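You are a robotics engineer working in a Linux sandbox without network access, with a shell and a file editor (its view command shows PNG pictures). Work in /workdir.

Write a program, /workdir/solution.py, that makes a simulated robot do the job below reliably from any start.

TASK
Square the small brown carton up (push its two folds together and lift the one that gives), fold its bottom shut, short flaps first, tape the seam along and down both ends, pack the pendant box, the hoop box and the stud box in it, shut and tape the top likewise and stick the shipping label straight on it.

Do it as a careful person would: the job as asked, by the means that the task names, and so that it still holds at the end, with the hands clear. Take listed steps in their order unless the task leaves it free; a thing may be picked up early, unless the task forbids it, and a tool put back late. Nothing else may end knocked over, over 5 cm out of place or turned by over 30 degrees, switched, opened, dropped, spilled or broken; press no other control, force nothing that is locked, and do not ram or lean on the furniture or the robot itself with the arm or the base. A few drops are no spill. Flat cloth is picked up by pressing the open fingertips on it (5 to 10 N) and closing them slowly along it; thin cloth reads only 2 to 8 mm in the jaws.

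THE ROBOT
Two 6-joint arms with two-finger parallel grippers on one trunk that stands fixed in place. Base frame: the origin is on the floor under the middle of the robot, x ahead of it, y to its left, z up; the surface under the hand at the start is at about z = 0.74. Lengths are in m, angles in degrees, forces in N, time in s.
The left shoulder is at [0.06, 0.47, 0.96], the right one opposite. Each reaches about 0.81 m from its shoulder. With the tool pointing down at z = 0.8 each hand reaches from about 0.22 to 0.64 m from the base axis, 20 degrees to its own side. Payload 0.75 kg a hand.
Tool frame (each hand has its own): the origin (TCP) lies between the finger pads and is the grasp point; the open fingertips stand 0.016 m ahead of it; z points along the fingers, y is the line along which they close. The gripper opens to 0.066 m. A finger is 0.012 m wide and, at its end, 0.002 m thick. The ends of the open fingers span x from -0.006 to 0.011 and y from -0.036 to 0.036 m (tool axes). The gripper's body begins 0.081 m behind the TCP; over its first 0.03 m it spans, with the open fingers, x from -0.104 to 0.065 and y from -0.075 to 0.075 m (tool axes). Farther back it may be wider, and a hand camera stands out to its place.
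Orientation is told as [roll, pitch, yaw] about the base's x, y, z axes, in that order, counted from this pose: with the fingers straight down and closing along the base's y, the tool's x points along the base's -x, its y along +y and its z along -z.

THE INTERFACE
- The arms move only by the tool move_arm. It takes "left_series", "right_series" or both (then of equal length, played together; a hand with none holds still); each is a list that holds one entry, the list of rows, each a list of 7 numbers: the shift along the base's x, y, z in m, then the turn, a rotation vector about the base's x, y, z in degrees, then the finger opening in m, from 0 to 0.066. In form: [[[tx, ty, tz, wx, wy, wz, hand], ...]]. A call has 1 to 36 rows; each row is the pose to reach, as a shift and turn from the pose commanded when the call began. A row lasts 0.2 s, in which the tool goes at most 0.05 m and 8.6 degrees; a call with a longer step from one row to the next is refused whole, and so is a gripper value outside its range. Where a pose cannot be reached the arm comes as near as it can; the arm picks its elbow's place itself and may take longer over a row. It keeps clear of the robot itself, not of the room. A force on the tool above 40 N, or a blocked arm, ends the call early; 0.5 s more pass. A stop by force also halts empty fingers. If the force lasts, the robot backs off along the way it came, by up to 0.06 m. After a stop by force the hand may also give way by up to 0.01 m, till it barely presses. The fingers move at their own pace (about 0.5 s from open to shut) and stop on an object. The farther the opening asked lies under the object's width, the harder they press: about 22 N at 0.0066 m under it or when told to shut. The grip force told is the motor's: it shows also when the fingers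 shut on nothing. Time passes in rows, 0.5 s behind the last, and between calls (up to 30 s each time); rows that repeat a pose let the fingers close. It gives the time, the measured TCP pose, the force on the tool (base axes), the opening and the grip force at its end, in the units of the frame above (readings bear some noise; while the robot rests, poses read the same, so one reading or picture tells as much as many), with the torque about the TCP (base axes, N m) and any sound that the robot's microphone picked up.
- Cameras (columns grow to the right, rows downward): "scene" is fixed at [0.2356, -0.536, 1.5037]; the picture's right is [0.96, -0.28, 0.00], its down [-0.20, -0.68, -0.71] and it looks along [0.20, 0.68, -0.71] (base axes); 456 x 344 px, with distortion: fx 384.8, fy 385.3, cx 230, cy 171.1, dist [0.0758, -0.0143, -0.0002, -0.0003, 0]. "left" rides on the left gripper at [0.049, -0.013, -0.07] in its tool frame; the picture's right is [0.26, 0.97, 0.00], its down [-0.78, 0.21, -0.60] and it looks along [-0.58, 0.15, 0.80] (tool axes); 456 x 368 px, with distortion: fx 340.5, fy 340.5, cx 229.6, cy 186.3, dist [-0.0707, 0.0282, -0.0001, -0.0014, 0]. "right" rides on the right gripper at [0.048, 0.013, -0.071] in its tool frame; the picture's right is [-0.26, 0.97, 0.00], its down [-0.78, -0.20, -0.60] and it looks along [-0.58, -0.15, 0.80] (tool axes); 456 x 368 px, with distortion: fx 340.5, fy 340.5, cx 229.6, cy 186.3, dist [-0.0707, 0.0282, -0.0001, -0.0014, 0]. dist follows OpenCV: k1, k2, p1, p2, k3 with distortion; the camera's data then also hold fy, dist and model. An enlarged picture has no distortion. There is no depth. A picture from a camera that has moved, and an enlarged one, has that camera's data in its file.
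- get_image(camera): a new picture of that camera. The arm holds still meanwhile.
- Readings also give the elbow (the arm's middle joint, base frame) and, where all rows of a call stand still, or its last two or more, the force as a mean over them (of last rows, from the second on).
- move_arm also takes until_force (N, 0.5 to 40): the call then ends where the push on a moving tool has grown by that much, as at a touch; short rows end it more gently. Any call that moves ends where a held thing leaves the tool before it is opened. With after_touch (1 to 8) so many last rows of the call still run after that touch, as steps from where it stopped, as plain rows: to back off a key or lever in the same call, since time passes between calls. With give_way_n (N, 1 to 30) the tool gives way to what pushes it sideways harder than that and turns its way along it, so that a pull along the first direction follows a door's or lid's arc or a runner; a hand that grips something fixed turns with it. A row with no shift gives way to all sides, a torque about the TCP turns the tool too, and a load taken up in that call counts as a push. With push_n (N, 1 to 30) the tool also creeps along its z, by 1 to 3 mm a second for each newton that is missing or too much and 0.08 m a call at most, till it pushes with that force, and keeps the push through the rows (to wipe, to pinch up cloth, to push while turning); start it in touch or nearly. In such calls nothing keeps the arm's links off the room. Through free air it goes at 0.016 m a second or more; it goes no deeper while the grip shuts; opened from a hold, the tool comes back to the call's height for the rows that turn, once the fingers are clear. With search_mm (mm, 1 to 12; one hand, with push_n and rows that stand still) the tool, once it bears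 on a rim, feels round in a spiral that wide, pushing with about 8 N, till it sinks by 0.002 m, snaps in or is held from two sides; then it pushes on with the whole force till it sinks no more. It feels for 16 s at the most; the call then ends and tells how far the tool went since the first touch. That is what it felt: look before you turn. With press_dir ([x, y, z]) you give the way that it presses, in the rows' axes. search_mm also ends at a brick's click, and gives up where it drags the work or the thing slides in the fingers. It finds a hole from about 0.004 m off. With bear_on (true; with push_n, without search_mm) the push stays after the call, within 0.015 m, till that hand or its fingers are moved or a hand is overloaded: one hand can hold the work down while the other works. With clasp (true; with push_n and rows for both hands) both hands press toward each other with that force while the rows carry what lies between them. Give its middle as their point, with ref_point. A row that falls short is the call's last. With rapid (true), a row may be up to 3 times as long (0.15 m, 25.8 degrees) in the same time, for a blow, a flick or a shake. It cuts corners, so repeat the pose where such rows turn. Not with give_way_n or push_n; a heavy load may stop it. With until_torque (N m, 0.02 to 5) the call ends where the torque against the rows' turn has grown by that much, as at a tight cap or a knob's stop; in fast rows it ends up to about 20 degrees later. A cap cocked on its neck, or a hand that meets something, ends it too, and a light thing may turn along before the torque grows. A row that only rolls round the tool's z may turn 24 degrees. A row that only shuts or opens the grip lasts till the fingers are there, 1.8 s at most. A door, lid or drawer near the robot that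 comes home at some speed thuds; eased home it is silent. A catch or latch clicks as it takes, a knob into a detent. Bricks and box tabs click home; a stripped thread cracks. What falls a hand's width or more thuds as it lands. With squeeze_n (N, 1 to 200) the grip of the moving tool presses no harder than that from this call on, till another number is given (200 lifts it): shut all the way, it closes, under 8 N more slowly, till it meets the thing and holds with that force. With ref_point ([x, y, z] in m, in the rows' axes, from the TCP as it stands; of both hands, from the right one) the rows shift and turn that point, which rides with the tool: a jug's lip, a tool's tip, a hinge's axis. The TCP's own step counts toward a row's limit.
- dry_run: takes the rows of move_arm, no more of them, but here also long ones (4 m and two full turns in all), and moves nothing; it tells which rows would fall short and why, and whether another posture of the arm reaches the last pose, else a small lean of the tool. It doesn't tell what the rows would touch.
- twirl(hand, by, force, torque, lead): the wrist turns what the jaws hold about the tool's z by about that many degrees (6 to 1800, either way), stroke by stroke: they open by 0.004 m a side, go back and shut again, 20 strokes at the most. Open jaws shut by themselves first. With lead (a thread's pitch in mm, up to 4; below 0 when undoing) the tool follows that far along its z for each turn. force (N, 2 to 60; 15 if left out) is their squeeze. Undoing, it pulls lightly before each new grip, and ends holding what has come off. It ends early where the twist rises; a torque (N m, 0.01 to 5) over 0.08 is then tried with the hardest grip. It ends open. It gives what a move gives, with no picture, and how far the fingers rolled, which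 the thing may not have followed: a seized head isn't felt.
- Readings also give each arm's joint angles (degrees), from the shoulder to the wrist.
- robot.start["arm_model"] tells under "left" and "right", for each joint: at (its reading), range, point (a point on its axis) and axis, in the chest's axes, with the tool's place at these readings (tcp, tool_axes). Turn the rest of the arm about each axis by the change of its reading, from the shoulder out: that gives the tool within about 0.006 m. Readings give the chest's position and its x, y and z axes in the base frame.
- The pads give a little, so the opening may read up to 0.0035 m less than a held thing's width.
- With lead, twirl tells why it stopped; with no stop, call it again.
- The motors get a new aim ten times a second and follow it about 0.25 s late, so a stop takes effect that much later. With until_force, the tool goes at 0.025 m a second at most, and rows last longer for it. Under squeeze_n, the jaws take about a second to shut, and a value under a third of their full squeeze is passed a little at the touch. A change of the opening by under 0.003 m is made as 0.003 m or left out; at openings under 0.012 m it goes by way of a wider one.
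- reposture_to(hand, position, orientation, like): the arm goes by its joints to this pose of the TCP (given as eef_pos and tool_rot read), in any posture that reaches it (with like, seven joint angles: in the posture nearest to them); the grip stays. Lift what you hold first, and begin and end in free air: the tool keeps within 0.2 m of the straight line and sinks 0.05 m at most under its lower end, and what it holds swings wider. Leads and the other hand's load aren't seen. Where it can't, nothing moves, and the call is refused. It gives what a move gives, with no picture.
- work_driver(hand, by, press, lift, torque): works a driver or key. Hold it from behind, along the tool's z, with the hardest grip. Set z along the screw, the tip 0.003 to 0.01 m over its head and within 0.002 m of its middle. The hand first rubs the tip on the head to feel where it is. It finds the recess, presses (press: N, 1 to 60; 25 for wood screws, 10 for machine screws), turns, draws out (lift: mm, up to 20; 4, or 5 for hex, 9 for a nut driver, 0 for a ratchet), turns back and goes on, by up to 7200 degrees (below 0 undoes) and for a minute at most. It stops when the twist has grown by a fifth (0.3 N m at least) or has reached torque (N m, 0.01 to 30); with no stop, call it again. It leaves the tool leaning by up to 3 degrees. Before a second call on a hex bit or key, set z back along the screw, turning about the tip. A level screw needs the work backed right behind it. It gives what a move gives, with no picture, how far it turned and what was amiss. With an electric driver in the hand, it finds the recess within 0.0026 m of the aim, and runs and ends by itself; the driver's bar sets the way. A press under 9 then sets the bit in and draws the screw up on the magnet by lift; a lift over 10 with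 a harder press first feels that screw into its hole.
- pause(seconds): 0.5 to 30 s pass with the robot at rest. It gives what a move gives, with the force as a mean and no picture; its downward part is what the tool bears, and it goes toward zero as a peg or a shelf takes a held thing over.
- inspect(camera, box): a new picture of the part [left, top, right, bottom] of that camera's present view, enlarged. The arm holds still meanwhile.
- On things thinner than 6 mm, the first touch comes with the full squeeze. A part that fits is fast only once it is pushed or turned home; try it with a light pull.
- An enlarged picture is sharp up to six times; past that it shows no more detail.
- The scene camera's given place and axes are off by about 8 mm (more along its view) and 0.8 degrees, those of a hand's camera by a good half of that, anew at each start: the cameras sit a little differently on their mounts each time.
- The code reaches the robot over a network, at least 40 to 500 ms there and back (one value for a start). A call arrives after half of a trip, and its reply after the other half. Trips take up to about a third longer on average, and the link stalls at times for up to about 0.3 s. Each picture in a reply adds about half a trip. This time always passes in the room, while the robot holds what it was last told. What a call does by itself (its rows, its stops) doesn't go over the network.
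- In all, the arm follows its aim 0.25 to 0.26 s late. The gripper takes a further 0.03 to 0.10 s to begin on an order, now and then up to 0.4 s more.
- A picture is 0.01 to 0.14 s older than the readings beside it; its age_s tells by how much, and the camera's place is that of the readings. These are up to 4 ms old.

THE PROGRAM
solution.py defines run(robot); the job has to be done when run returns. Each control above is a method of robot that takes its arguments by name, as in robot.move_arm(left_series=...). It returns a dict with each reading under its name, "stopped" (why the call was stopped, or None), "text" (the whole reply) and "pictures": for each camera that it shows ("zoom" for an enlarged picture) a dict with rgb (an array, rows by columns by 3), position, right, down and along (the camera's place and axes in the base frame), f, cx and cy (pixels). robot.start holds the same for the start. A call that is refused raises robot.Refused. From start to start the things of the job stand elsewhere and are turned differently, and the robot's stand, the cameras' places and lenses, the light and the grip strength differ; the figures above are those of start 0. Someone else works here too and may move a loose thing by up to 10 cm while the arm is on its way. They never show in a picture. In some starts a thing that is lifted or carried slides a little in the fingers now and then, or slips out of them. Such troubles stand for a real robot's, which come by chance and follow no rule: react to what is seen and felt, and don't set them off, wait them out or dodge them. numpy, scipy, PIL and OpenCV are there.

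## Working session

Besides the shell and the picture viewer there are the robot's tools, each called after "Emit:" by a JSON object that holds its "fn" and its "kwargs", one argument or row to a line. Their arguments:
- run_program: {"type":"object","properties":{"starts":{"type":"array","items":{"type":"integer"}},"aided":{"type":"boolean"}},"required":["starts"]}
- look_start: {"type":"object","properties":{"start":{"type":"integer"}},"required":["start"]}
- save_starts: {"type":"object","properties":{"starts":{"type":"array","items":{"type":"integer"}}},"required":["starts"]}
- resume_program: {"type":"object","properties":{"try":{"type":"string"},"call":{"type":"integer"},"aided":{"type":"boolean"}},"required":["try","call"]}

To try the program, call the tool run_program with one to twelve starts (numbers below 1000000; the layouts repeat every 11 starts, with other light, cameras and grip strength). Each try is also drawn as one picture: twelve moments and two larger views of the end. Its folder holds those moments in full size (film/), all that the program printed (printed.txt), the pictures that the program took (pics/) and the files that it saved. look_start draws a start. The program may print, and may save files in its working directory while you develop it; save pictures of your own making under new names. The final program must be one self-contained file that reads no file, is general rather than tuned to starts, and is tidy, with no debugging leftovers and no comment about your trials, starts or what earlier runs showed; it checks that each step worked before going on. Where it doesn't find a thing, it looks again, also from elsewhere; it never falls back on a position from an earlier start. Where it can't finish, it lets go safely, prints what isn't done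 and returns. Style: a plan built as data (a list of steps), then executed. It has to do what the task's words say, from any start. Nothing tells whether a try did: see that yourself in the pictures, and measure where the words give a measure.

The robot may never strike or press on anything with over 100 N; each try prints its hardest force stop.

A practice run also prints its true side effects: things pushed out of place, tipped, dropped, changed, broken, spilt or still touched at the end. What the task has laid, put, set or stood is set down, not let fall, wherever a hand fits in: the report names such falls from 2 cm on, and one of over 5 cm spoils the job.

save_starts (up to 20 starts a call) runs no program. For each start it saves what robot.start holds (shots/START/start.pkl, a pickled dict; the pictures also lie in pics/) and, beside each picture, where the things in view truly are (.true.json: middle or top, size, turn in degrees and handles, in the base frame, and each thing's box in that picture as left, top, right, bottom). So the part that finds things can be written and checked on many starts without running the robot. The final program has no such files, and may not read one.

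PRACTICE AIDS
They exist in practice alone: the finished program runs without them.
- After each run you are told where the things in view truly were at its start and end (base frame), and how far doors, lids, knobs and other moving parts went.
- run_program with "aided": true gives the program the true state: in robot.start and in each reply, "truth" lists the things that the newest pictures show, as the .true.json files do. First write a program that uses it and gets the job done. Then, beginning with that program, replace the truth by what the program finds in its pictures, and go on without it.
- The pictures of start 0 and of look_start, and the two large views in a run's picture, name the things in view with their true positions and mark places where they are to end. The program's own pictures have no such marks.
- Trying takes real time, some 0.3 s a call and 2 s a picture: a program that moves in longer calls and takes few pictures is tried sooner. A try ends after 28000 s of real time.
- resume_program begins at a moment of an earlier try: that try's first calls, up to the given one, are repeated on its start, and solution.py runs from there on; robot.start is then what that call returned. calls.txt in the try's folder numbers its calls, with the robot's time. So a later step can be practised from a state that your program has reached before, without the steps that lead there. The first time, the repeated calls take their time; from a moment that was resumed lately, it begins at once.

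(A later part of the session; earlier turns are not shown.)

Emit:
{"fn": "run_program", "kwargs": {
  "starts": [1053,1054,1055,1056,1057,1058]
}}

```text
start 1053: the program ran to its end; ended at 1408 s after 886 calls; force stops 0; side effects: none; picture: runs/152_start1053/film.png
truly, at the start (base frame, m): pendant box middle [0.268, 0.061, 0.757], turned 78.0 degrees; small brown carton inside top [0.355, 0.357, 0.818], turned -97.0 degrees; hoop box middle [0.376, -0.038, 0.757], turned 11.0 degrees; stud box middle [0.581, 0.184, 0.757], turned -147.0 degrees; shipping label middle [0.581, 0.043, 0.815], turned -86.0 degrees; small brown carton left wall middle [0.397, 0.377, 0.748], turned to 2.0 degrees (shut 90.0, open 0.0); small brown carton left top flap middle [0.477, 0.368, 0.748], turned to 0.0 degrees (shut 90.0, open 0.0); small brown carton front top flap middle [0.478, 0.342, 0.742], turned to 0.0 degrees (shut 90.0, open 0.0); small brown carton left bottom flap middle [0.318, 0.386, 0.748], turned to 0.0 degrees (shut 90.0, open 0.0); small brown carton front bottom flap middle [0.311, 0.362, 0.742], turned to 0.0 degrees (shut 90.0, open 0.0); black fan pendant middle [0.505, -0.165, 0.77], turned -90.0 degrees; small brown carton back wall middle [0.377, 0.203, 0.751], turned to 178.0 degrees (shut 90.0, open 0.0); small brown carton right wall middle [0.374, 0.178, 0.744], turned to 2.0 degrees (shut 90.0, open 0.0); gold fan pendant middle [0.541, -0.165, 0.77], turned -90.0 degrees; small brown carton back top flap middle [0.46, 0.193, 0.751], turned to 0.0 degrees (shut 90.0, open 0.0); small brown carton right top flap middle [0.453, 0.169, 0.744], turned to -0.0 degrees (shut 90.0, open 0.0)
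truly, at the end (base frame, m): small brown carton middle [0.42, 0.209, 0.787], turned -90.0 degrees; shipping label middle [0.304, 0.209, 0.835], turned 3.0 degrees; small brown carton left top flap middle [0.343, 0.273, 0.829], turned to 89.8 degrees (shut 90.0, open 0.0); small brown carton left wall middle [0.342, 0.311, 0.787], turned to 89.7 degrees (shut 90.0, open 0.0); small brown carton back top flap middle [0.304, 0.208, 0.833], turned to 90.2 degrees (shut 90.0, open 0.0); small brown carton back wall middle [0.266, 0.208, 0.787], turned to 90.3 degrees (shut 90.0, open 0.0); small brown carton front top flap middle [0.381, 0.209, 0.833], turned to 90.1 degrees (shut 90.0, open 0.0); red tape gun middle [0.412, 0.653, 0.769], turned 10.0 degrees; small brown carton right top flap middle [0.343, 0.145, 0.829], turned to 89.8 degrees (shut 90.0, open 0.0); small brown carton right bottom flap middle [0.343, 0.145, 0.745], turned to 89.7 degrees (shut 90.0, open 0.0); small brown carton right wall middle [0.343, 0.107, 0.787], turned to 89.7 degrees (shut 90.0, open 0.0)
truly, parts that move: small brown carton left wall turns from 90 (shut) to 0 (open) degrees: 2 at the start, 2 to 135 on the way, 89.7 at the end; small brown carton left top flap turns from 90 (shut) to 0 (open) degrees: 0 at the start, 0 to 91.7 on the way, 89.8 at the end; small brown carton front top flap turns from 90 (shut) to 0 (open) degrees: 0 at the start, -2.2 to 90.3 on the way, 90.1 at the end; small brown carton left bottom flap turns from 90 (shut) to 0 (open) degrees: 0 at the start, 0 to 94.3 on the way, 89.7 at the end; small brown carton front bottom flap turns from 90 (shut) to 0 (open) degrees: 0 at the start, -1.5 to 90.3 on the way, 90 at the end; small brown carton back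 wall turns from 90 (shut) to 0 (open) degrees: 178 at the start, 45 to 178 on the way, 90.3 at the end; small brown carton right wall turns from 90 (shut) to 0 (open) degrees: 2 at the start, 2 to 135 on the way, 89.7 at the end; small brown carton back top flap turns from 90 (shut) to 0 (open) degrees: 0 at the start, -0.5 to 90.3 on the way, 90.2 at the end

start 1054: the program ran to its end; ended at 1303 s after 880 calls; force stops 0; side effects: none; picture: runs/152_start1054/film.png
truly, at the start (base frame, m): pendant box middle [0.392, 0.043, 0.757], turned -158.0 degrees; small brown carton inside top [0.349, 0.346, 0.819], turned -92.0 degrees; hoop box middle [0.363, -0.093, 0.757], turned 152.0 degrees; stud box middle [0.539, -0.011, 0.757], turned 48.0 degrees; shipping label middle [0.658, 0.084, 0.815], turned -90.0 degrees; small brown carton left wall middle [0.389, 0.37, 0.748], turned to 2.0 degrees (shut 90.0, open 0.0); small brown carton left bottom flap middle [0.309, 0.372, 0.748], turned to 0.0 degrees (shut 90.0, open 0.0); small brown carton front bottom flap middle [0.305, 0.347, 0.742], turned to -0.0 degrees (shut 90.0, open 0.0); small brown carton left top flap middle [0.469, 0.368, 0.748], turned to 0.0 degrees (shut 90.0, open 0.0); small brown carton front top flap middle [0.472, 0.342, 0.742], turned to -0.0 degrees (shut 90.0, open 0.0); small brown carton back wall middle [0.385, 0.195, 0.751], turned to 178.0 degrees (shut 90.0, open 0.0); small brown carton back bottom flap middle [0.301, 0.197, 0.751], turned to 0.0 degrees (shut 90.0, open 0.0); small brown carton back top flap middle [0.468, 0.193, 0.751], turned to 0.0 degrees (shut 90.0, open 0.0); small brown carton right wall middle [0.384, 0.17, 0.744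], turned to 2.0 degrees (shut 90.0, open 0.0); small brown carton right bottom flap middle [0.304, 0.172, 0.744], turned to -0.0 degrees (shut 90.0, open 0.0); red tape gun middle [0.454, 0.604, 0.769], turned 10.0 degrees
truly, at the end (base frame, m): small brown carton middle [0.402, -0.06, 0.787], turned -92.0 degrees; shipping label middle [0.288, -0.063, 0.835], turned 178.0 degrees; red tape gun middle [0.464, 0.598, 0.769], turned 4.0 degrees
truly, parts that move: small brown carton left wall turns from 90 (shut) to 0 (open) degrees: 2 at the start, 2 to 135 on the way, 87.5 at the end; small brown carton left bottom flap turns from 90 (shut) to 0 (open) degrees: 0 at the start, 0 to 92.2 on the way, 89.7 at the end; small brown carton front bottom flap turns from 90 (shut) to 0 (open) degrees: -0 at the start, -0 to 90.3 on the way, 90 at the end; small brown carton left top flap turns from 90 (shut) to 0 (open) degrees: 0 at the start, 0 to 94.3 on the way, 89.9 at the end; small brown carton front top flap turns from 90 (shut) to 0 (open) degrees: -0 at the start, -1.5 to 90.3 on the way, 90.1 at the end; small brown carton back wall turns from 90 (shut) to 0 (open) degrees: 178 at the start, 45 to 178 on the way, 92.5 at the end; small brown carton back bottom flap turns from 90 (shut) to 0 (open) degrees: 0 at the start, 0 to 90.3 on the way, 90 at the end; small brown carton back top flap turns from 90 (shut) to 0 (open) degrees: 0 at the start, -1.3 to 90.3 on the way, 90.2 at the end

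start 1055: the program ran to its end; ended at 1503 s after 848 calls; force stops 0; side effects: none; picture: runs/152_start1055/film.png
truly, at the start (base frame, m): pendant box middle [0.347, 0.066, 0.757], turned 19.0 degrees; small brown carton inside top [0.286, 0.181, 0.819], turned 8.0 degrees; hoop box middle [0.242, -0.11, 0.757], turned -96.0 degrees; stud box middle [0.395, -0.042, 0.757], turned -25.0 degrees; shipping label middle [0.57, -0.018, 0.815], turned -106.0 degrees; small brown carton front bottom flap middle [0.292, 0.137, 0.742], turned to -0.0 degrees (shut 90.0, open 0.0); small brown carton left bottom flap middle [0.266, 0.137, 0.748], turned to 0.0 degrees (shut 90.0, open 0.0); small brown carton back wall middle [0.428, 0.241, 0.751], turned to 178.0 degrees (shut 90.0, open 0.0); small brown carton left wall middle [0.255, 0.216, 0.748], turned to 2.0 degrees (shut 90.0, open 0.0); small brown carton back top flap middle [0.416, 0.324, 0.751], turned to 0.0 degrees (shut 90.0, open 0.0); small brown carton left top flap middle [0.244, 0.295, 0.748], turned to 0.0 degrees (shut 90.0, open 0.0); small brown carton back bottom flap middle [0.44, 0.159, 0.751], turned to 0.0 degrees (shut 90.0, open 0.0); label feeder middle [0.607, -0.029, 0.777], turned -106.0 degrees; black fan pendant middle [0.455, -0.315, 0.77], turned -90.0 degrees; red tape gun middle [0.354, 0.504, 0.769], turned 10.0 degrees; leaflet middle [0.687, 0.31, 0.873], turned -95.0 degrees
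truly, at the end (base frame, m): small brown carton middle [0.452, -0.15, 0.787], turned -93.0 degrees; shipping label middle [0.337, -0.149, 0.835], turned 178.0 degrees; red tape gun middle [0.362, 0.506, 0.769], turned 17.0 degrees; hook bar middle [0.447, -0.52, 0.748], turned -90.0 degrees
truly, parts that move: small brown carton front bottom flap turns from 90 (shut) to 0 (open) degrees: -0 at the start, -0 to 90.3 on the way, 90 at the end; small brown carton left bottom flap turns from 90 (shut) to 0 (open) degrees: 0 at the start, 0 to 95.7 on the way, 89.7 at the end; small brown carton back wall turns from 90 (shut) to 0 (open) degrees: 178 at the start, 45 to 178 on the way, 92.4 at the end; small brown carton left wall turns from 90 (shut) to 0 (open) degrees: 2 at the start, 2 to 135 on the way, 87.6 at the end; small brown carton back top flap turns from 90 (shut) to 0 (open) degrees: 0 at the start, -2.6 to 90.3 on the way, 90.2 at the end; small brown carton left top flap turns from 90 (shut) to 0 (open) degrees: 0 at the start, 0 to 96.6 on the way, 89.9 at the end; small brown carton back bottom flap turns from 90 (shut) to 0 (open) degrees: 0 at the start, 0 to 90.3 on the way, 90 at the end; small brown carton front top flap turns from 90 (shut) to 0 (open) degrees: -0 at the start, -0.5 to 90.3 on the way, 90.1 at the end

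start 1056: the program ran to its end; ended at 1276 s after 861 calls; force stops 0; side effects: none; picture: runs/152_start1056/film.png
truly, at the start (base frame, m): pendant box middle [0.341, -0.163, 0.757], turned 95.0 degrees; small brown carton inside top [0.482, 0.287, 0.818], turned -123.0 degrees; hoop box middle [0.337, -0.034, 0.757], turned -151.0 degrees; stud box middle [0.439, -0.151, 0.757], turned 72.0 degrees; shipping label middle [0.536, -0.062, 0.815], turned -85.0 degrees; small brown carton back bottom flap middle [0.364, 0.185, 0.751], turned to 0.0 degrees (shut 90.0, open 0.0); small brown carton back wall middle [0.434, 0.14, 0.751], turned to 178.0 degrees (shut 90.0, open 0.0); small brown carton right wall middle [0.421, 0.119, 0.744], turned to 2.0 degrees (shut 90.0, open 0.0); small brown carton front bottom flap middle [0.445, 0.311, 0.742], turned to 0.0 degrees (shut 90.0, open 0.0); small brown carton left bottom flap middle [0.462, 0.33, 0.748], turned to 0.0 degrees (shut 90.0, open 0.0); small brown carton back top flap middle [0.505, 0.095, 0.751], turned to 0.0 degrees (shut 90.0, open 0.0); small brown carton left wall middle [0.529, 0.287, 0.748], turned to 2.0 degrees (shut 90.0, open 0.0); small brown carton right top flap middle [0.488, 0.075, 0.744], turned to -0.0 degrees (shut 90.0, open 0.0); small brown carton front top flap middle [0.586, 0.221, 0.742], turned to 0.0 degrees (shut 90.0, open 0.0); small brown carton left top flap middle [0.596, 0.244, 0.748], turned to 0.0 degrees (shut 90.0, open 0.0); label feeder middle [0.574, -0.058, 0.777], turned -85.0 degrees
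truly, at the end (base frame, m): small brown carton middle [0.469, 0.106, 0.787], turned -101.0 degrees; shipping label middle [0.356, 0.125, 0.835], turned -11.0 degrees; red tape gun middle [0.466, 0.504, 0.769], turned 18.0 degrees; small brown carton left wall middle [0.412, 0.22, 0.787], turned to 89.5 degrees (shut 90.0, open 0.0); small brown carton left top flap middle [0.405, 0.182, 0.829], turned to 90.0 degrees (shut 90.0, open 0.0); small brown carton back top flap middle [0.355, 0.126, 0.833], turned to 90.3 degrees (shut 90.0, open 0.0); small brown carton back wall middle [0.317, 0.133, 0.787], turned to 90.5 degrees (shut 90.0, open 0.0); small brown carton left bottom flap middle [0.405, 0.182, 0.745], turned to 89.7 degrees (shut 90.0, open 0.0); small brown carton front top flap middle [0.431, 0.113, 0.833], turned to 90.2 degrees (shut 90.0, open 0.0)
truly, parts that move: small brown carton back bottom flap turns from 90 (shut) to 0 (open) degrees: 0 at the start, -1 to 90.3 on the way, 90 at the end; small brown carton back wall turns from 90 (shut) to 0 (open) degrees: 178 at the start, 45 to 178 on the way, 90.5 at the end; small brown carton right wall turns from 90 (shut) to 0 (open) degrees: 2 at the start, 2 to 95.1 on the way, 89.5 at the end; small brown carton front bottom flap turns from 90 (shut) to 0 (open) degrees: 0 at the start, 0 to 90.3 on the way, 90 at the end; small brown carton left bottom flap turns from 90 (shut) to 0 (open) degrees: 0 at the start, 0 to 95.9 on the way, 89.7 at the end; small brown carton back top flap turns from 90 (shut) to 0 (open) degrees: 0 at the start, -0.5 to 90.3 on the way, 90.3 at the end; small brown carton left wall turns from 90 (shut) to 0 (open) degrees: 2 at the start, 2 to 135 on the way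, 89.5 at the end; small brown carton right top flap turns from 90 (shut) to 0 (open) degrees: -0 at the start, -0 to 94.5 on the way, 90 at the end

start 1057: the program ran to its end; ended at 1194 s after 820 calls; force stops 0; side effects: none; picture: runs/152_start1057/film.png
truly, at the start (base frame, m): pendant box middle [0.272, -0.022, 0.757], turned 99.0 degrees; small brown carton inside top [0.376, 0.25, 0.818], turned -82.0 degrees; hoop box middle [0.381, -0.129, 0.757], turned -95.0 degrees; stud box middle [0.269, -0.157, 0.757], turned 151.0 degrees; shipping label middle [0.536, -0.104, 0.815], turned -77.0 degrees; small brown carton back bottom flap middle [0.354, 0.095, 0.751], turned to 0.0 degrees (shut 90.0, open 0.0); small brown carton front bottom flap middle [0.332, 0.243, 0.742], turned to 0.0 degrees (shut 90.0, open 0.0); small brown carton right bottom flap middle [0.362, 0.071, 0.744], turned to -0.0 degrees (shut 90.0, open 0.0); small brown carton left bottom flap middle [0.332, 0.269, 0.748], turned to 0.0 degrees (shut 90.0, open 0.0); small brown carton back wall middle [0.437, 0.107, 0.751], turned to 178.0 degrees (shut 90.0, open 0.0); small brown carton right wall middle [0.441, 0.082, 0.744], turned to 2.0 degrees (shut 90.0, open 0.0); small brown carton left wall middle [0.411, 0.281, 0.748], turned to 2.0 degrees (shut 90.0, open 0.0); label feeder middle [0.573, -0.095, 0.777], turned -77.0 degrees; small brown carton back top flap middle [0.52, 0.12, 0.751], turned to 0.0 degrees (shut 90.0, open 0.0); small brown carton left top flap middle [0.491, 0.292, 0.748], turned to 0.0 degrees (shut 90.0, open 0.0); small brown carton front top flap middle [0.498, 0.268, 0.742], turned to 0.0 degrees (shut 90.0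, open 0.0)
truly, at the end (base frame, m): small brown carton middle [0.463, 0.101, 0.787], turned -103.0 degrees; shipping label middle [0.351, 0.126, 0.835], turned -13.0 degrees; red tape gun middle [0.417, 0.503, 0.769], turned 18.0 degrees; small brown carton left wall middle [0.41, 0.216, 0.787], turned to 89.6 degrees (shut 90.0, open 0.0); small brown carton left top flap middle [0.402, 0.179, 0.829], turned to 89.9 degrees (shut 90.0, open 0.0); small brown carton back top flap middle [0.35, 0.125, 0.833], turned to 90.2 degrees (shut 90.0, open 0.0); small brown carton back wall middle [0.313, 0.133, 0.787], turned to 90.4 degrees (shut 90.0, open 0.0); hook bar middle [0.497, -0.52, 0.748], turned -90.0 degrees; small brown carton front top flap middle [0.426, 0.109, 0.833], turned to 90.2 degrees (shut 90.0, open 0.0)
truly, parts that move: small brown carton back bottom flap turns from 90 (shut) to 0 (open) degrees: 0 at the start, 0 to 90.3 on the way, 90 at the end; small brown carton front bottom flap turns from 90 (shut) to 0 (open) degrees: 0 at the start, -0.6 to 90.3 on the way, 90 at the end; small brown carton right bottom flap turns from 90 (shut) to 0 (open) degrees: -0 at the start, -0 to 96.4 on the way, 89.7 at the end; small brown carton left bottom flap turns from 90 (shut) to 0 (open) degrees: 0 at the start, 0 to 96.9 on the way, 89.7 at the end; small brown carton back wall turns from 90 (shut) to 0 (open) degrees: 178 at the start, 45 to 178 on the way, 90.4 at the end; small brown carton right wall turns from 90 (shut) to 0 (open) degrees: 2 at the start, 2 to 135 on the way, 89.6 at the end; small brown carton left wall turns from 90 (shut) to 0 (open) degrees: 2 at the start, 2 to 135 on the way, 89.6 at the end; small brown carton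 back top flap turns from 90 (shut) to 0 (open) degrees: 0 at the start, -0.7 to 90.3 on the way, 90.2 at the end

start 1058: the program ran to its end; ended at 1192 s after 816 calls; force stops 0; side effects: none; picture: runs/152_start1058/film.png
truly, at the start (base frame, m): small brown carton middle [0.449, 0.245, 0.742], turned -64.0 degrees; pendant box middle [0.477, -0.169, 0.757], turned 6.0 degrees; small brown carton inside top [0.413, 0.228, 0.819], turned -64.0 degrees; hoop box middle [0.354, 0.016, 0.757], turned -90.0 degrees; stud box middle [0.539, -0.058, 0.757], turned -76.0 degrees; shipping label middle [0.619, -0.081, 0.815], turned -91.0 degrees; small brown carton left bottom flap middle [0.366, 0.233, 0.748], turned to 0.0 degrees (shut 90.0, open 0.0); small brown carton front bottom flap middle [0.373, 0.209, 0.742], turned to -0.0 degrees (shut 90.0, open 0.0); small brown carton left wall middle [0.438, 0.268, 0.748], turned to 2.0 degrees (shut 90.0, open 0.0); small brown carton back bottom flap middle [0.438, 0.074, 0.751], turned to 0.0 degrees (shut 90.0, open 0.0); small brown carton left top flap middle [0.51, 0.303, 0.748], turned to 0.0 degrees (shut 90.0, open 0.0); small brown carton back wall middle [0.514, 0.11, 0.751], turned to 178.0 degrees (shut 90.0, open 0.0); small brown carton front top flap middle [0.524, 0.282, 0.742], turned to -0.0 degrees (shut 90.0, open 0.0); small brown carton back top flap middle [0.589, 0.147, 0.751], turned to 0.0 degrees (shut 90.0, open 0.0); label feeder middle [0.657, -0.082, 0.777], turned -91.0 degrees; black fan pendant middle [0.605, -0.315, 0.77], turned -90.0 degrees
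truly, at the end (base frame, m): small brown carton middle [0.491, 0.106, 0.787], turned -104.0 degrees; shipping label middle [0.378, 0.128, 0.835], turned -14.0 degrees; red tape gun middle [0.501, 0.504, 0.769], turned 17.0 degrees; small brown carton left wall middle [0.439, 0.22, 0.787], turned to 87.4 degrees (shut 90.0, open 0.0); small brown carton left top flap middle [0.432, 0.182, 0.829], turned to 89.9 degrees (shut 90.0, open 0.0); small brown carton back top flap middle [0.377, 0.127, 0.833], turned to 90.3 degrees (shut 90.0, open 0.0); small brown carton back wall middle [0.34, 0.136, 0.787], turned to 92.6 degrees (shut 90.0, open 0.0); small brown carton front top flap middle [0.454, 0.115, 0.833], turned to 90.2 degrees (shut 90.0, open 0.0)
truly, parts that move: small brown carton left bottom flap turns from 90 (shut) to 0 (open) degrees: 0 at the start, 0 to 95.3 on the way, 89.7 at the end; small brown carton front bottom flap turns from 90 (shut) to 0 (open) degrees: -0 at the start, -0 to 90.3 on the way, 90 at the end; small brown carton left wall turns from 90 (shut) to 0 (open) degrees: 2 at the start, 2 to 135 on the way, 87.4 at the end; small brown carton back bottom flap turns from 90 (shut) to 0 (open) degrees: 0 at the start, 0 to 90.3 on the way, 90 at the end; small brown carton left top flap turns from 90 (shut) to 0 (open) degrees: 0 at the start, 0 to 95.9 on the way, 89.9 at the end; small brown carton back wall turns from 90 (shut) to 0 (open) degrees: 178 at the start, 45 to 178 on the way, 92.6 at the end; small brown carton front top flap turns from 90 (shut) to 0 (open) degrees: -0 at the start, -2.5 to 90.3 on the way, 90.2 at the end; small brown carton back top flap turns from 90 (shut) to 0 (open) degrees: 0 at the start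, -1 to 90.3 on the way, 90.3 at the end
```

```bash
cd /workdir; tail -n 5 runs/152_*/printed.txt; cat dev/judge.py; python3 dev/judge.py '152_*'
```

```text
==> runs/152_start1053/printed.txt <==

==> runs/152_start1054/printed.txt <==

==> runs/152_start1055/printed.txt <==

==> runs/152_start1056/printed.txt <==

==> runs/152_start1057/printed.txt <==

==> runs/152_start1058/printed.txt <==
"""one row a try: the bottom after taping, the packed carton, the top after taping, the label"""
import sys,glob,json,numpy as np
from PIL import Image, ImageDraw
rows=[]
for d in sorted(sum([glob.glob('runs/'+a) for a in sys.argv[1:]],[])):
    Z=[]
    for f in sorted(glob.glob(d+'/pics/*_zoom.json'),key=lambda f:int(f.split('/')[-1].split('_')[0])):
        p=json.load(open(f)); w,h=Image.open(f[:-4]+'png').size
        r=np.array(p['along'])+np.array(p['right'])*(w/2-p['cx'])/p['f']+np.array(p['down'])*(h/2-p['cy'])/p['f']
        t=np.array(p['position'])+r*(0.81-p['position'][2])/r[2]
        Z.append((f[:-4]+'png','g' if t[1]>0.36 else 'b' if t[1]<-0.24 else 'c'))
    Z=Z[4:]; k=''.join(z[1] for z in Z)
    before=[i for i in range(len(k)-1) if k[i:i+2]=='cg']
    last_box=k.rfind('b') if k.rfind('b')>len(k)/3 else before[-2]-8
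    first=[i for i in before if i<last_box]; pick=[first[-1] if first else 0,last_box+1,before[-1],len(k)-1]
    rows.append((d,[Z[min(i,len(Z)-1)][0] for i in pick]))
W,H=400,300; im=Image.new('RGB',(4*W,H*len(rows)))
for j,(d,fs) in enumerate(rows):
    for i,f in enumerate(fs):
        x=Image.open(f).convert('RGB').resize((W,H),Image.LANCZOS); ImageDraw.Draw(x).text((3,3),d[5:]+' '+f.split('/')[-1][:-4],fill=(255,255,0)); im.paste(x,(i*W,j*H))
im.save('pics/m.png')
```

View /workdir/pics/m.png

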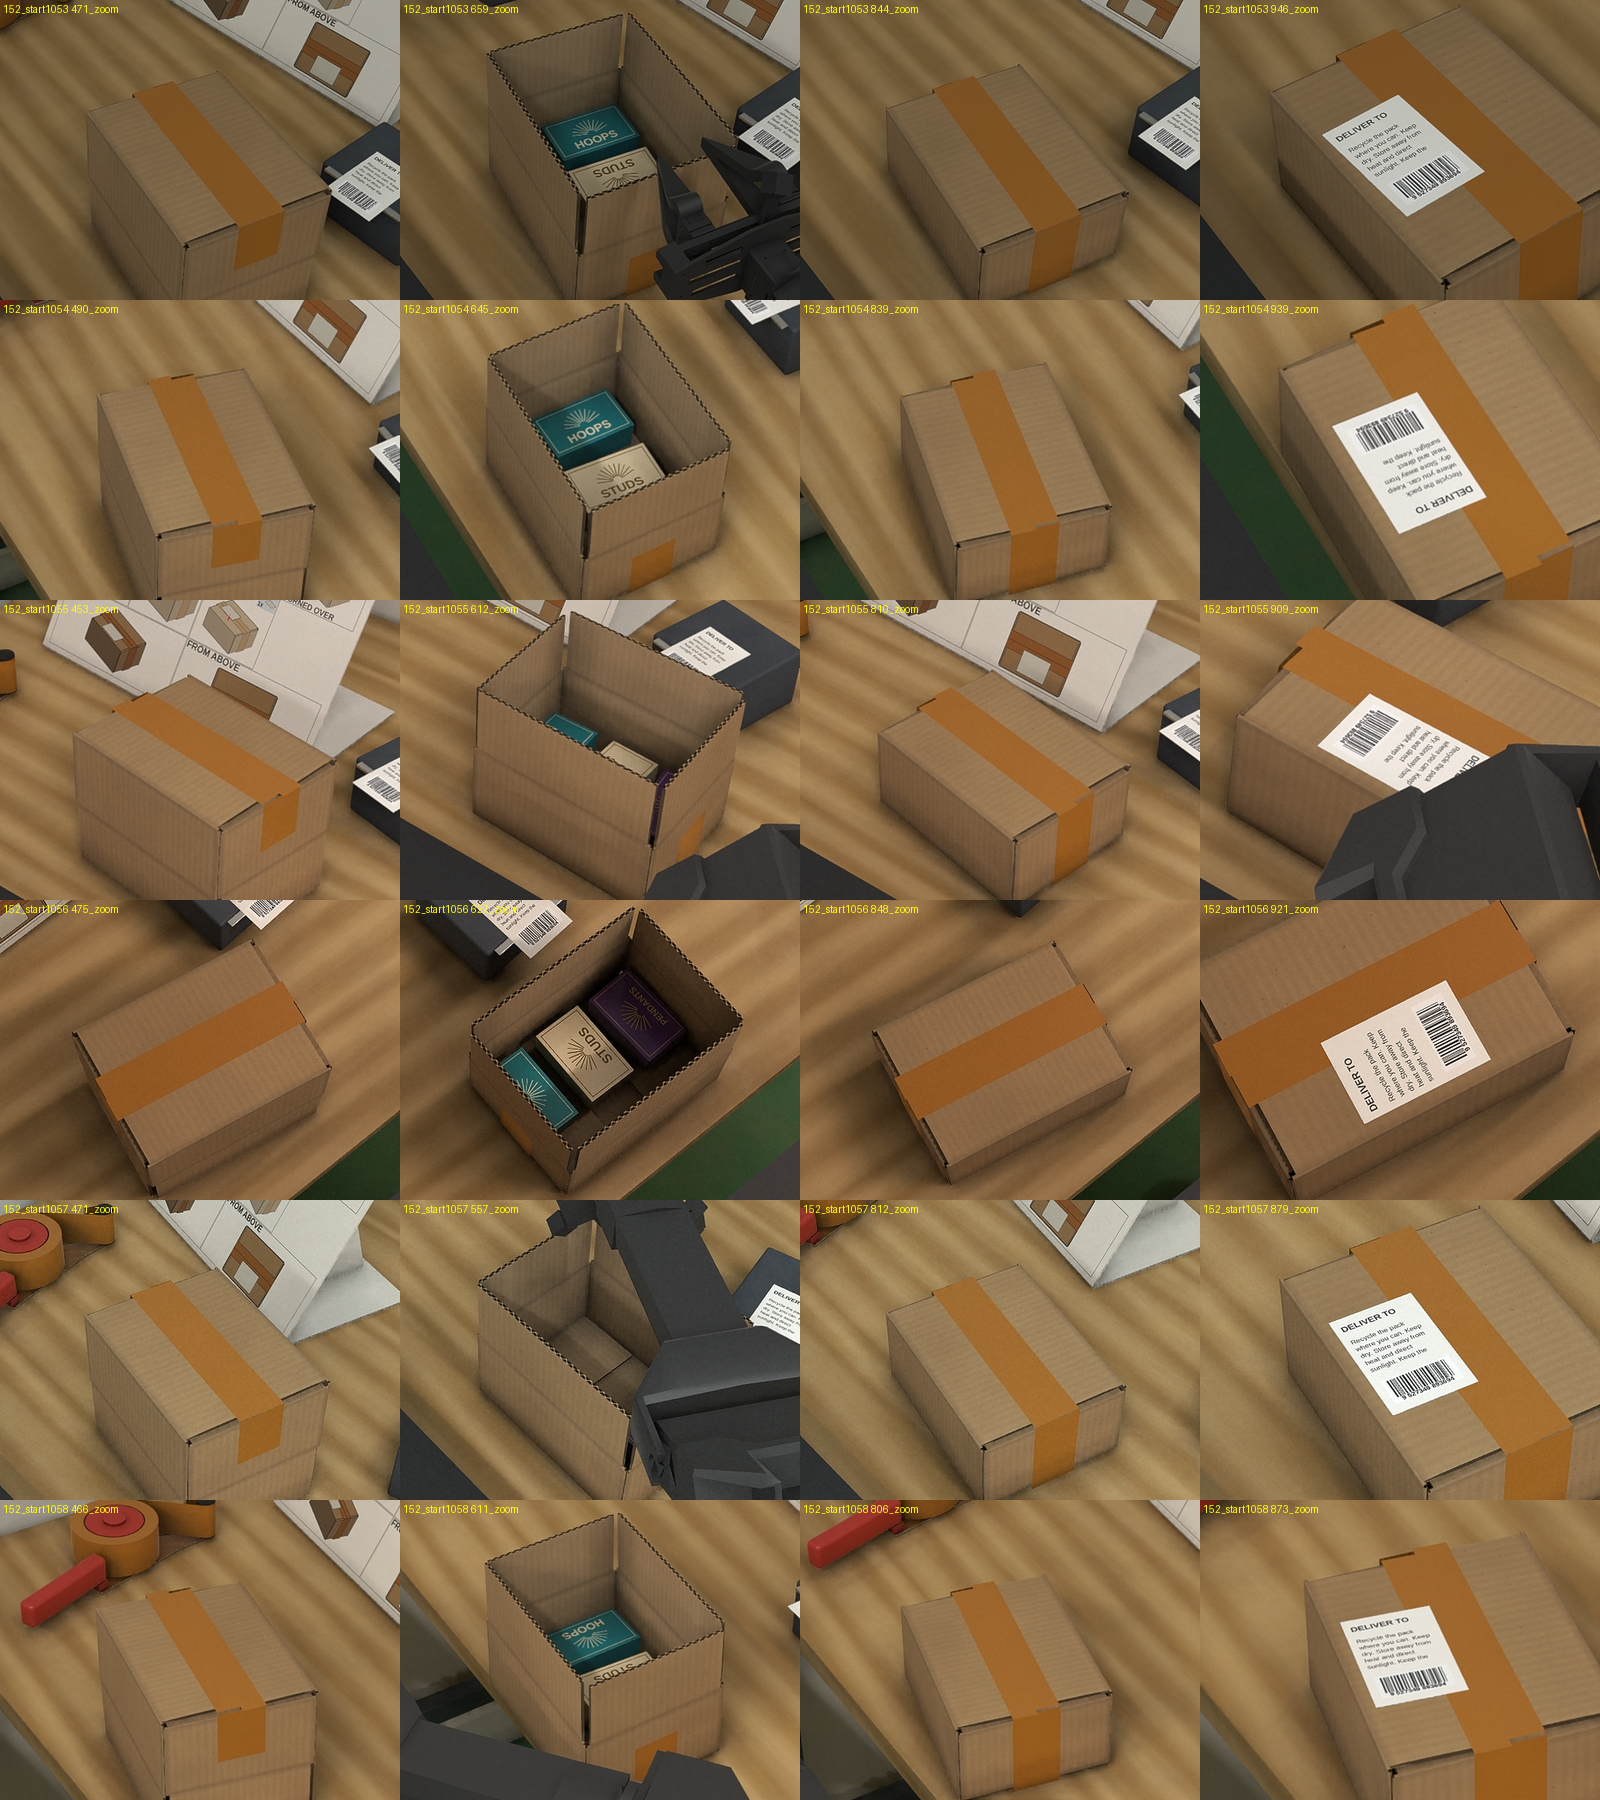

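Emit:
{"fn": "run_program", "kwargs": {
  "starts": [1059,1060,1061,1062,1063,1064]
}}

```text
start 1059: the program ran to its end; ended at 1630 s after 983 calls; force stops 0; side effects: none; picture: runs/153_start1059/film.png
truly, at the start (base frame, m): small brown carton inside top [0.486, 0.291, 0.819], turned -127.0 degrees; hoop box middle [0.433, -0.074, 0.757], turned -76.0 degrees; stud box middle [0.525, -0.069, 0.757], turned 97.0 degrees; shipping label middle [0.609, -0.041, 0.815], turned -96.0 degrees; small brown carton left bottom flap middle [0.469, 0.335, 0.748], turned to 0.0 degrees (shut 90.0, open 0.0); small brown carton front bottom flap middle [0.45, 0.317, 0.742], turned to -0.0 degrees (shut 90.0, open 0.0); small brown carton left wall middle [0.532, 0.287, 0.748], turned to 2.0 degrees (shut 90.0, open 0.0); small brown carton back bottom flap middle [0.36, 0.198, 0.751], turned to 0.0 degrees (shut 90.0, open 0.0); black fan pendant middle [0.555, -0.315, 0.77], turned -90.0 degrees; small brown carton right top flap middle [0.476, 0.079, 0.744], turned to -0.0 degrees (shut 90.0, open 0.0); small brown carton back wall middle [0.427, 0.147, 0.751], turned to 178.0 degrees (shut 90.0, open 0.0); small brown carton right bottom flap middle [0.348, 0.175, 0.744], turned to -0.0 degrees (shut 90.0, open 0.0); small brown carton back top flap middle [0.494, 0.097, 0.751], turned to 0.0 degrees (shut 90.0, open 0.0); label feeder middle [0.647, -0.046, 0.777], turned -96.0 degrees; gold fan pendant middle [0.591, -0.315, 0.77], turned -90.0 degrees; red tape gun middle [0.454, 0.504, 0.769], turned 10.0 degrees
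truly, at the end (base frame, m): small brown carton middle [0.467, 0.116, 0.787], turned -91.0 degrees; shipping label middle [0.348, 0.118, 0.835], turned -1.0 degrees; red tape gun middle [0.463, 0.508, 0.769], turned 16.0 degrees; small brown carton left wall middle [0.393, 0.219, 0.787], turned to 89.5 degrees (shut 90.0, open 0.0); small brown carton left top flap middle [0.392, 0.181, 0.829], turned to 89.8 degrees (shut 90.0, open 0.0); small brown carton back top flap middle [0.352, 0.118, 0.833], turned to 90.1 degrees (shut 90.0, open 0.0); small brown carton back wall middle [0.314, 0.118, 0.787], turned to 90.5 degrees (shut 90.0, open 0.0); small brown carton front top flap middle [0.429, 0.117, 0.833], turned to 90.1 degrees (shut 90.0, open 0.0)
truly, parts that move: small brown carton left bottom flap turns from 90 (shut) to 0 (open) degrees: 0 at the start, 0 to 95.8 on the way, 89.7 at the end; small brown carton front bottom flap turns from 90 (shut) to 0 (open) degrees: -0 at the start, -1 to 90.3 on the way, 90 at the end; small brown carton left wall turns from 90 (shut) to 0 (open) degrees: 2 at the start, 2 to 135 on the way, 89.5 at the end; small brown carton back bottom flap turns from 90 (shut) to 0 (open) degrees: 0 at the start, -0.5 to 90.3 on the way, 90 at the end; small brown carton right top flap turns from 90 (shut) to 0 (open) degrees: -0 at the start, -0 to 95.8 on the way, 89.8 at the end; small brown carton back wall turns from 90 (shut) to 0 (open) degrees: 178 at the start, 45 to 178 on the way, 90.5 at the end; small brown carton right bottom flap turns from 90 (shut) to 0 (open) degrees: -0 at the start, -0 to 95.6 on the way, 89.7 at the end; small brown carton back top flap turns from 90 (shut) to 0 (open) degrees: 0 at the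 start, -0.9 to 90.3 on the way, 90.1 at the end
end_tape: the tape gun has slipped out of the hand

start 1060: the program ran to its end; ended at 1572 s after 896 calls; force stops 0; side effects: none; picture: runs/153_start1060/film.png
truly, at the start (base frame, m): pendant box middle [0.44, 0.081, 0.757], turned 13.0 degrees; small brown carton inside top [0.391, 0.392, 0.818], turned -127.0 degrees; hoop box middle [0.287, -0.03, 0.757], turned 49.0 degrees; stud box middle [0.482, -0.109, 0.757], turned 145.0 degrees; shipping label middle [0.594, 0.053, 0.815], turned -101.0 degrees; small brown carton back bottom flap middle [0.266, 0.298, 0.751], turned to 0.0 degrees (shut 90.0, open 0.0); small brown carton back wall middle [0.334, 0.248, 0.751], turned to 178.0 degrees (shut 90.0, open 0.0); small brown carton right wall middle [0.318, 0.228, 0.744], turned to 2.0 degrees (shut 90.0, open 0.0); small brown carton right top flap middle [0.383, 0.18, 0.744], turned to -0.0 degrees (shut 90.0, open 0.0); small brown carton back top flap middle [0.401, 0.198, 0.751], turned to 0.0 degrees (shut 90.0, open 0.0); small brown carton front bottom flap middle [0.356, 0.418, 0.742], turned to 0.0 degrees (shut 90.0, open 0.0); small brown carton left bottom flap middle [0.374, 0.436, 0.748], turned to 0.0 degrees (shut 90.0, open 0.0); small brown carton left wall middle [0.438, 0.388, 0.748], turned to 2.0 degrees (shut 90.0, open 0.0); small brown carton front top flap middle [0.49, 0.318, 0.742], turned to 0.0 degrees (shut 90.0, open 0.0); small brown carton left top flap middle [0.502, 0.341, 0.748], turned to 0.0 degrees (shut 90.0, open 0.0); black fan pendant middle [0.505, -0.215, 0.77], turned -90.0 degrees
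truly, at the end (base frame, m): small brown carton middle [0.48, -0.087, 0.787], turned -90.0 degrees; shipping label middle [0.366, -0.089, 0.835], turned 179.0 degrees; red tape gun middle [0.42, 0.603, 0.769], turned 4.0 degrees
truly, parts that move: small brown carton back bottom flap turns from 90 (shut) to 0 (open) degrees: 0 at the start, 0 to 90.3 on the way, 90 at the end; small brown carton back wall turns from 90 (shut) to 0 (open) degrees: 178 at the start, 45 to 178 on the way, 90.4 at the end; small brown carton right wall turns from 90 (shut) to 0 (open) degrees: 2 at the start, 2 to 135 on the way, 89.6 at the end; small brown carton right top flap turns from 90 (shut) to 0 (open) degrees: -0 at the start, -0 to 95.5 on the way, 89.9 at the end; small brown carton back top flap turns from 90 (shut) to 0 (open) degrees: 0 at the start, -0.5 to 90.3 on the way, 90.2 at the end; small brown carton front bottom flap turns from 90 (shut) to 0 (open) degrees: 0 at the start, -1.1 to 90.3 on the way, 90 at the end; small brown carton left bottom flap turns from 90 (shut) to 0 (open) degrees: 0 at the start, 0 to 96.4 on the way, 89.7 at the end; small brown carton left wall turns from 90 (shut) to 0 (open) degrees: 2 at the start, 2 to 135 on the way, 89.6 at the end
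pack: stopped in row 2 (right hand): the held thing left the tool; the commanded pose is now the measured one

start 1061: the program ran to its end; ended at 1345 s after 859 calls; force stops 0; side effects: none; picture: runs/153_start1061/film.png
truly, at the start (base frame, m): pendant box middle [0.284, -0.09, 0.757], turned -120.0 degrees; small brown carton inside top [0.28, 0.275, 0.818], turned -90.0 degrees; hoop box middle [0.411, -0.108, 0.757], turned -144.0 degrees; stud box middle [0.503, 0.13, 0.757], turned 129.0 degrees; shipping label middle [0.513, -0.05, 0.815], turned -90.0 degrees; small brown carton right wall middle [0.32, 0.1, 0.744], turned to 2.0 degrees (shut 90.0, open 0.0); small brown carton right top flap middle [0.4, 0.1, 0.744], turned to -0.0 degrees (shut 90.0, open 0.0); small brown carton back wall middle [0.32, 0.125, 0.751], turned to 178.0 degrees (shut 90.0, open 0.0); small brown carton back top flap middle [0.404, 0.125, 0.751], turned to 0.0 degrees (shut 90.0, open 0.0); label feeder middle [0.551, -0.05, 0.777], turned -90.0 degrees; small brown carton right bottom flap middle [0.24, 0.1, 0.744], turned to -0.0 degrees (shut 90.0, open 0.0); small brown carton back bottom flap middle [0.236, 0.125, 0.751], turned to 0.0 degrees (shut 90.0, open 0.0); small brown carton left wall middle [0.32, 0.3, 0.748], turned to 2.0 degrees (shut 90.0, open 0.0); small brown carton left top flap middle [0.4, 0.3, 0.748], turned to 0.0 degrees (shut 90.0, open 0.0); small brown carton front top flap middle [0.404, 0.275, 0.742], turned to 0.0 degrees (shut 90.0, open 0.0); small brown carton left bottom flap middle [0.24, 0.3, 0.748], turned to 0.0 degrees (shut 90.0, open 0.0)
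truly, at the end (base frame, m): small brown carton middle [0.478, 0.105, 0.787], turned -100.0 degrees; shipping label middle [0.367, 0.127, 0.835], turned -11.0 degrees; red tape gun middle [0.363, 0.505, 0.769], turned 16.0 degrees; small brown carton left wall middle [0.421, 0.219, 0.787], turned to 89.5 degrees (shut 90.0, open 0.0); small brown carton left top flap middle [0.414, 0.181, 0.829], turned to 90.0 degrees (shut 90.0, open 0.0); hook bar middle [0.447, -0.52, 0.748], turned -90.0 degrees; small brown carton back top flap middle [0.364, 0.125, 0.833], turned to 90.3 degrees (shut 90.0, open 0.0); small brown carton back wall middle [0.327, 0.132, 0.787], turned to 90.5 degrees (shut 90.0, open 0.0); small brown carton front top flap middle [0.441, 0.112, 0.833], turned to 90.2 degrees (shut 90.0, open 0.0)
truly, parts that move: small brown carton right wall turns from 90 (shut) to 0 (open) degrees: 2 at the start, 2 to 135 on the way, 89.5 at the end; small brown carton right top flap turns from 90 (shut) to 0 (open) degrees: -0 at the start, -0 to 94 on the way, 90 at the end; small brown carton back wall turns from 90 (shut) to 0 (open) degrees: 178 at the start, 45 to 178 on the way, 90.5 at the end; small brown carton back top flap turns from 90 (shut) to 0 (open) degrees: 0 at the start, -0.9 to 90.3 on the way, 90.3 at the end; small brown carton right bottom flap turns from 90 (shut) to 0 (open) degrees: -0 at the start, -0 to 95.5 on the way, 89.7 at the end; small brown carton back bottom flap turns from 90 (shut) to 0 (open) degrees: 0 at the start, 0 to 90.3 on the way, 90 at the end; small brown carton left wall turns from 90 (shut) to 0 (open) degrees: 2 at the start, 2 to 135 on the way, 89.5 at the end; small brown carton left top flap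 turns from 90 (shut) to 0 (open) degrees: 0 at the start, 0 to 94 on the way, 90 at the end

start 1062: the program ran to its end; ended at 1232 s after 830 calls; force stops 0; side effects: none; picture: runs/153_start1062/film.png
truly, at the start (base frame, m): small brown carton middle [0.503, 0.249, 0.742], turned -84.0 degrees; pendant box middle [0.326, -0.148, 0.757], turned -89.0 degrees; small brown carton inside top [0.464, 0.245, 0.818], turned -84.0 degrees; hoop box middle [0.521, -0.03, 0.757], turned 5.0 degrees; stud box middle [0.41, -0.189, 0.757], turned -104.0 degrees; shipping label middle [0.622, -0.084, 0.815], turned -106.0 degrees; small brown carton left bottom flap middle [0.421, 0.266, 0.748], turned to 0.0 degrees (shut 90.0, open 0.0); small brown carton front bottom flap middle [0.42, 0.241, 0.742], turned to 0.0 degrees (shut 90.0, open 0.0); small brown carton back bottom flap middle [0.434, 0.091, 0.751], turned to 0.0 degrees (shut 90.0, open 0.0); small brown carton right bottom flap middle [0.441, 0.067, 0.744], turned to -0.0 degrees (shut 90.0, open 0.0); small brown carton left wall middle [0.501, 0.274, 0.748], turned to 2.0 degrees (shut 90.0, open 0.0); small brown carton back wall middle [0.518, 0.099, 0.751], turned to 178.0 degrees (shut 90.0, open 0.0); small brown carton left top flap middle [0.58, 0.281, 0.748], turned to 0.0 degrees (shut 90.0, open 0.0); small brown carton front top flap middle [0.587, 0.257, 0.742], turned to 0.0 degrees (shut 90.0, open 0.0); small brown carton back top flap middle [0.601, 0.108, 0.751], turned to 0.0 degrees (shut 90.0, open 0.0); small brown carton right top flap middle [0.6, 0.082, 0.744], turned to -0.0 degrees (shut 90.0, open 0.0)
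truly, at the end (base frame, m): shipping label middle [0.364, 0.135, 0.835], turned -12.0 degrees; red tape gun middle [0.47, 0.506, 0.769], turned 16.0 degrees; small brown carton left wall middle [0.422, 0.227, 0.787], turned to 87.5 degrees (shut 90.0, open 0.0); small brown carton left top flap middle [0.416, 0.19, 0.829], turned to 89.9 degrees (shut 90.0, open 0.0); small brown carton back top flap middle [0.364, 0.132, 0.833], turned to 90.2 degrees (shut 90.0, open 0.0); small brown carton back wall middle [0.326, 0.14, 0.787], turned to 92.5 degrees (shut 90.0, open 0.0); small brown carton front top flap middle [0.44, 0.123, 0.833], turned to 90.2 degrees (shut 90.0, open 0.0)
truly, parts that move: small brown carton left bottom flap turns from 90 (shut) to 0 (open) degrees: 0 at the start, 0 to 94.7 on the way, 89.7 at the end; small brown carton front bottom flap turns from 90 (shut) to 0 (open) degrees: 0 at the start, -1.3 to 90.3 on the way, 90 at the end; small brown carton back bottom flap turns from 90 (shut) to 0 (open) degrees: 0 at the start, -0.9 to 90.3 on the way, 90 at the end; small brown carton right bottom flap turns from 90 (shut) to 0 (open) degrees: -0 at the start, -0 to 95 on the way, 89.7 at the end; small brown carton left wall turns from 90 (shut) to 0 (open) degrees: 2 at the start, 2 to 135 on the way, 87.5 at the end; small brown carton back wall turns from 90 (shut) to 0 (open) degrees: 178 at the start, 45 to 178 on the way, 92.5 at the end; small brown carton left top flap turns from 90 (shut) to 0 (open) degrees: 0 at the start, 0 to 95.2 on the way, 89.9 at the end; small brown carton front top flap turns from 90 (shut) to 0 (open) degrees: 0 at the start, -0.3 to 90.3 on the way, 90.2 at the end

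start 1063: the program ran to its end; ended at 1251 s after 860 calls; force stops 0; side effects: none; picture: runs/153_start1063/film.png
truly, at the start (base frame, m): pendant box middle [0.26, -0.044, 0.757], turned 0.0 degrees; small brown carton inside top [0.33, 0.275, 0.818], turned -90.0 degrees; hoop box middle [0.549, 0.082, 0.757], turned -180.0 degrees; stud box middle [0.413, -0.146, 0.757], turned 34.0 degrees; shipping label middle [0.563, -0.05, 0.815], turned -90.0 degrees; small brown carton left wall middle [0.37, 0.3, 0.748], turned to 2.0 degrees (shut 90.0, open 0.0); small brown carton left top flap middle [0.45, 0.3, 0.748], turned to 0.0 degrees (shut 90.0, open 0.0); small brown carton left bottom flap middle [0.29, 0.3, 0.748], turned to 0.0 degrees (shut 90.0, open 0.0); small brown carton front top flap middle [0.454, 0.275, 0.742], turned to 0.0 degrees (shut 90.0, open 0.0); small brown carton front bottom flap middle [0.286, 0.275, 0.742], turned to 0.0 degrees (shut 90.0, open 0.0); red tape gun middle [0.404, 0.504, 0.769], turned 10.0 degrees; small brown carton back wall middle [0.37, 0.125, 0.751], turned to 178.0 degrees (shut 90.0, open 0.0); small brown carton back top flap middle [0.454, 0.125, 0.751], turned to 0.0 degrees (shut 90.0, open 0.0); small brown carton back bottom flap middle [0.286, 0.125, 0.751], turned to 0.0 degrees (shut 90.0, open 0.0); small brown carton right wall middle [0.37, 0.1, 0.744], turned to 2.0 degrees (shut 90.0, open 0.0); leaflet middle [0.739, 0.28, 0.873], turned -90.0 degrees
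truly, at the end (base frame, m): small brown carton middle [0.462, 0.112, 0.787], turned -101.0 degrees; shipping label middle [0.345, 0.134, 0.835], turned -10.0 degrees; red tape gun middle [0.419, 0.505, 0.769], turned 18.0 degrees; small brown carton left wall middle [0.405, 0.226, 0.787], turned to 89.6 degrees (shut 90.0, open 0.0); small brown carton left top flap middle [0.398, 0.188, 0.829], turned to 89.9 degrees (shut 90.0, open 0.0); small brown carton back top flap middle [0.348, 0.132, 0.833], turned to 90.2 degrees (shut 90.0, open 0.0); small brown carton back wall middle [0.311, 0.139, 0.787], turned to 90.4 degrees (shut 90.0, open 0.0); small brown carton left bottom flap middle [0.398, 0.188, 0.745], turned to 89.7 degrees (shut 90.0, open 0.0); hook bar middle [0.497, -0.52, 0.748], turned -90.0 degrees; small brown carton front top flap middle [0.424, 0.119, 0.833], turned to 90.2 degrees (shut 90.0, open 0.0)
truly, parts that move: small brown carton left wall turns from 90 (shut) to 0 (open) degrees: 2 at the start, 2 to 135 on the way, 89.6 at the end; small brown carton left top flap turns from 90 (shut) to 0 (open) degrees: 0 at the start, 0 to 95.8 on the way, 89.9 at the end; small brown carton left bottom flap turns from 90 (shut) to 0 (open) degrees: 0 at the start, 0 to 96.9 on the way, 89.7 at the end; small brown carton front top flap turns from 90 (shut) to 0 (open) degrees: 0 at the start, -1.5 to 90.3 on the way, 90.2 at the end; small brown carton front bottom flap turns from 90 (shut) to 0 (open) degrees: 0 at the start, -0.7 to 90.3 on the way, 90 at the end; small brown carton back wall turns from 90 (shut) to 0 (open) degrees: 178 at the start, 45 to 178 on the way, 90.4 at the end; small brown carton back top flap turns from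 90 (shut) to 0 (open) degrees: 0 at the start, -1.3 to 90.3 on the way, 90.2 at the end; small brown carton back bottom flap turns from 90 (shut) to 0 (open) degrees: 0 at the start, -0.1 to 90.3 on the way, 90 at the end

start 1064: the program ran to its end; ended at 1546 s after 857 calls; force stops 0; side effects: none; picture: runs/153_start1064/film.png
truly, at the start (base frame, m): pendant box middle [0.268, 0.061, 0.757], turned 78.0 degrees; small brown carton inside top [0.355, 0.357, 0.818], turned -97.0 degrees; hoop box middle [0.376, -0.038, 0.757], turned 11.0 degrees; stud box middle [0.581, 0.184, 0.757], turned -147.0 degrees; shipping label middle [0.581, 0.043, 0.815], turned -86.0 degrees; small brown carton left wall middle [0.397, 0.377, 0.748], turned to 2.0 degrees (shut 90.0, open 0.0); small brown carton left bottom flap middle [0.318, 0.386, 0.748], turned to 0.0 degrees (shut 90.0, open 0.0); small brown carton front bottom flap middle [0.311, 0.362, 0.742], turned to 0.0 degrees (shut 90.0, open 0.0); small brown carton left top flap middle [0.477, 0.368, 0.748], turned to 0.0 degrees (shut 90.0, open 0.0); small brown carton front top flap middle [0.478, 0.342, 0.742], turned to 0.0 degrees (shut 90.0, open 0.0); small brown carton right bottom flap middle [0.295, 0.188, 0.744], turned to -0.0 degrees (shut 90.0, open 0.0); small brown carton right wall middle [0.374, 0.178, 0.744], turned to 2.0 degrees (shut 90.0, open 0.0); small brown carton back bottom flap middle [0.294, 0.213, 0.751], turned to 0.0 degrees (shut 90.0, open 0.0); small brown carton back wall middle [0.377, 0.203, 0.751], turned to 178.0 degrees (shut 90.0, open 0.0); small brown carton right top flap middle [0.453, 0.169, 0.744], turned to -0.0 degrees (shut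 90.0, open 0.0); red tape gun middle [0.404, 0.654, 0.769], turned 10.0 degrees
truly, at the end (base frame, m): small brown carton middle [0.416, 0.213, 0.787], turned -91.0 degrees; shipping label middle [0.3, 0.213, 0.835], turned 0.0 degrees; small brown carton left top flap middle [0.343, 0.275, 0.829], turned to 89.8 degrees (shut 90.0, open 0.0); small brown carton left wall middle [0.342, 0.313, 0.787], turned to 87.4 degrees (shut 90.0, open 0.0); small brown carton back top flap middle [0.301, 0.209, 0.833], turned to 90.1 degrees (shut 90.0, open 0.0); small brown carton front top flap middle [0.378, 0.214, 0.833], turned to 90.0 degrees (shut 90.0, open 0.0); small brown carton back wall middle [0.263, 0.21, 0.787], turned to 92.6 degrees (shut 90.0, open 0.0); red tape gun middle [0.406, 0.652, 0.769], turned 11.0 degrees; small brown carton back bottom flap middle [0.301, 0.209, 0.742], turned to 90.0 degrees (shut 90.0, open 0.0); small brown carton right top flap middle [0.336, 0.148, 0.829], turned to 89.8 degrees (shut 90.0, open 0.0); small brown carton right wall middle [0.337, 0.11, 0.787], turned to 87.4 degrees (shut 90.0, open 0.0)
truly, parts that move: small brown carton left wall turns from 90 (shut) to 0 (open) degrees: 2 at the start, 2 to 135 on the way, 87.4 at the end; small brown carton left bottom flap turns from 90 (shut) to 0 (open) degrees: 0 at the start, 0 to 94.3 on the way, 89.7 at the end; small brown carton front bottom flap turns from 90 (shut) to 0 (open) degrees: 0 at the start, 0 to 90.3 on the way, 90 at the end; small brown carton left top flap turns from 90 (shut) to 0 (open) degrees: 0 at the start, 0 to 92.7 on the way, 89.8 at the end; small brown carton front top flap turns from 90 (shut) to 0 (open) degrees: 0 at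 the start, -2.8 to 90.3 on the way, 90 at the end; small brown carton right bottom flap turns from 90 (shut) to 0 (open) degrees: -0 at the start, -0 to 94.3 on the way, 89.7 at the end; small brown carton right wall turns from 90 (shut) to 0 (open) degrees: 2 at the start, 2 to 135 on the way, 87.4 at the end; small brown carton back bottom flap turns from 90 (shut) to 0 (open) degrees: 0 at the start, 0 to 90.3 on the way, 90 at the end
```

```bash
cd /workdir; python3 dev/judge.py '153_*'
```

```text
(no output)
```

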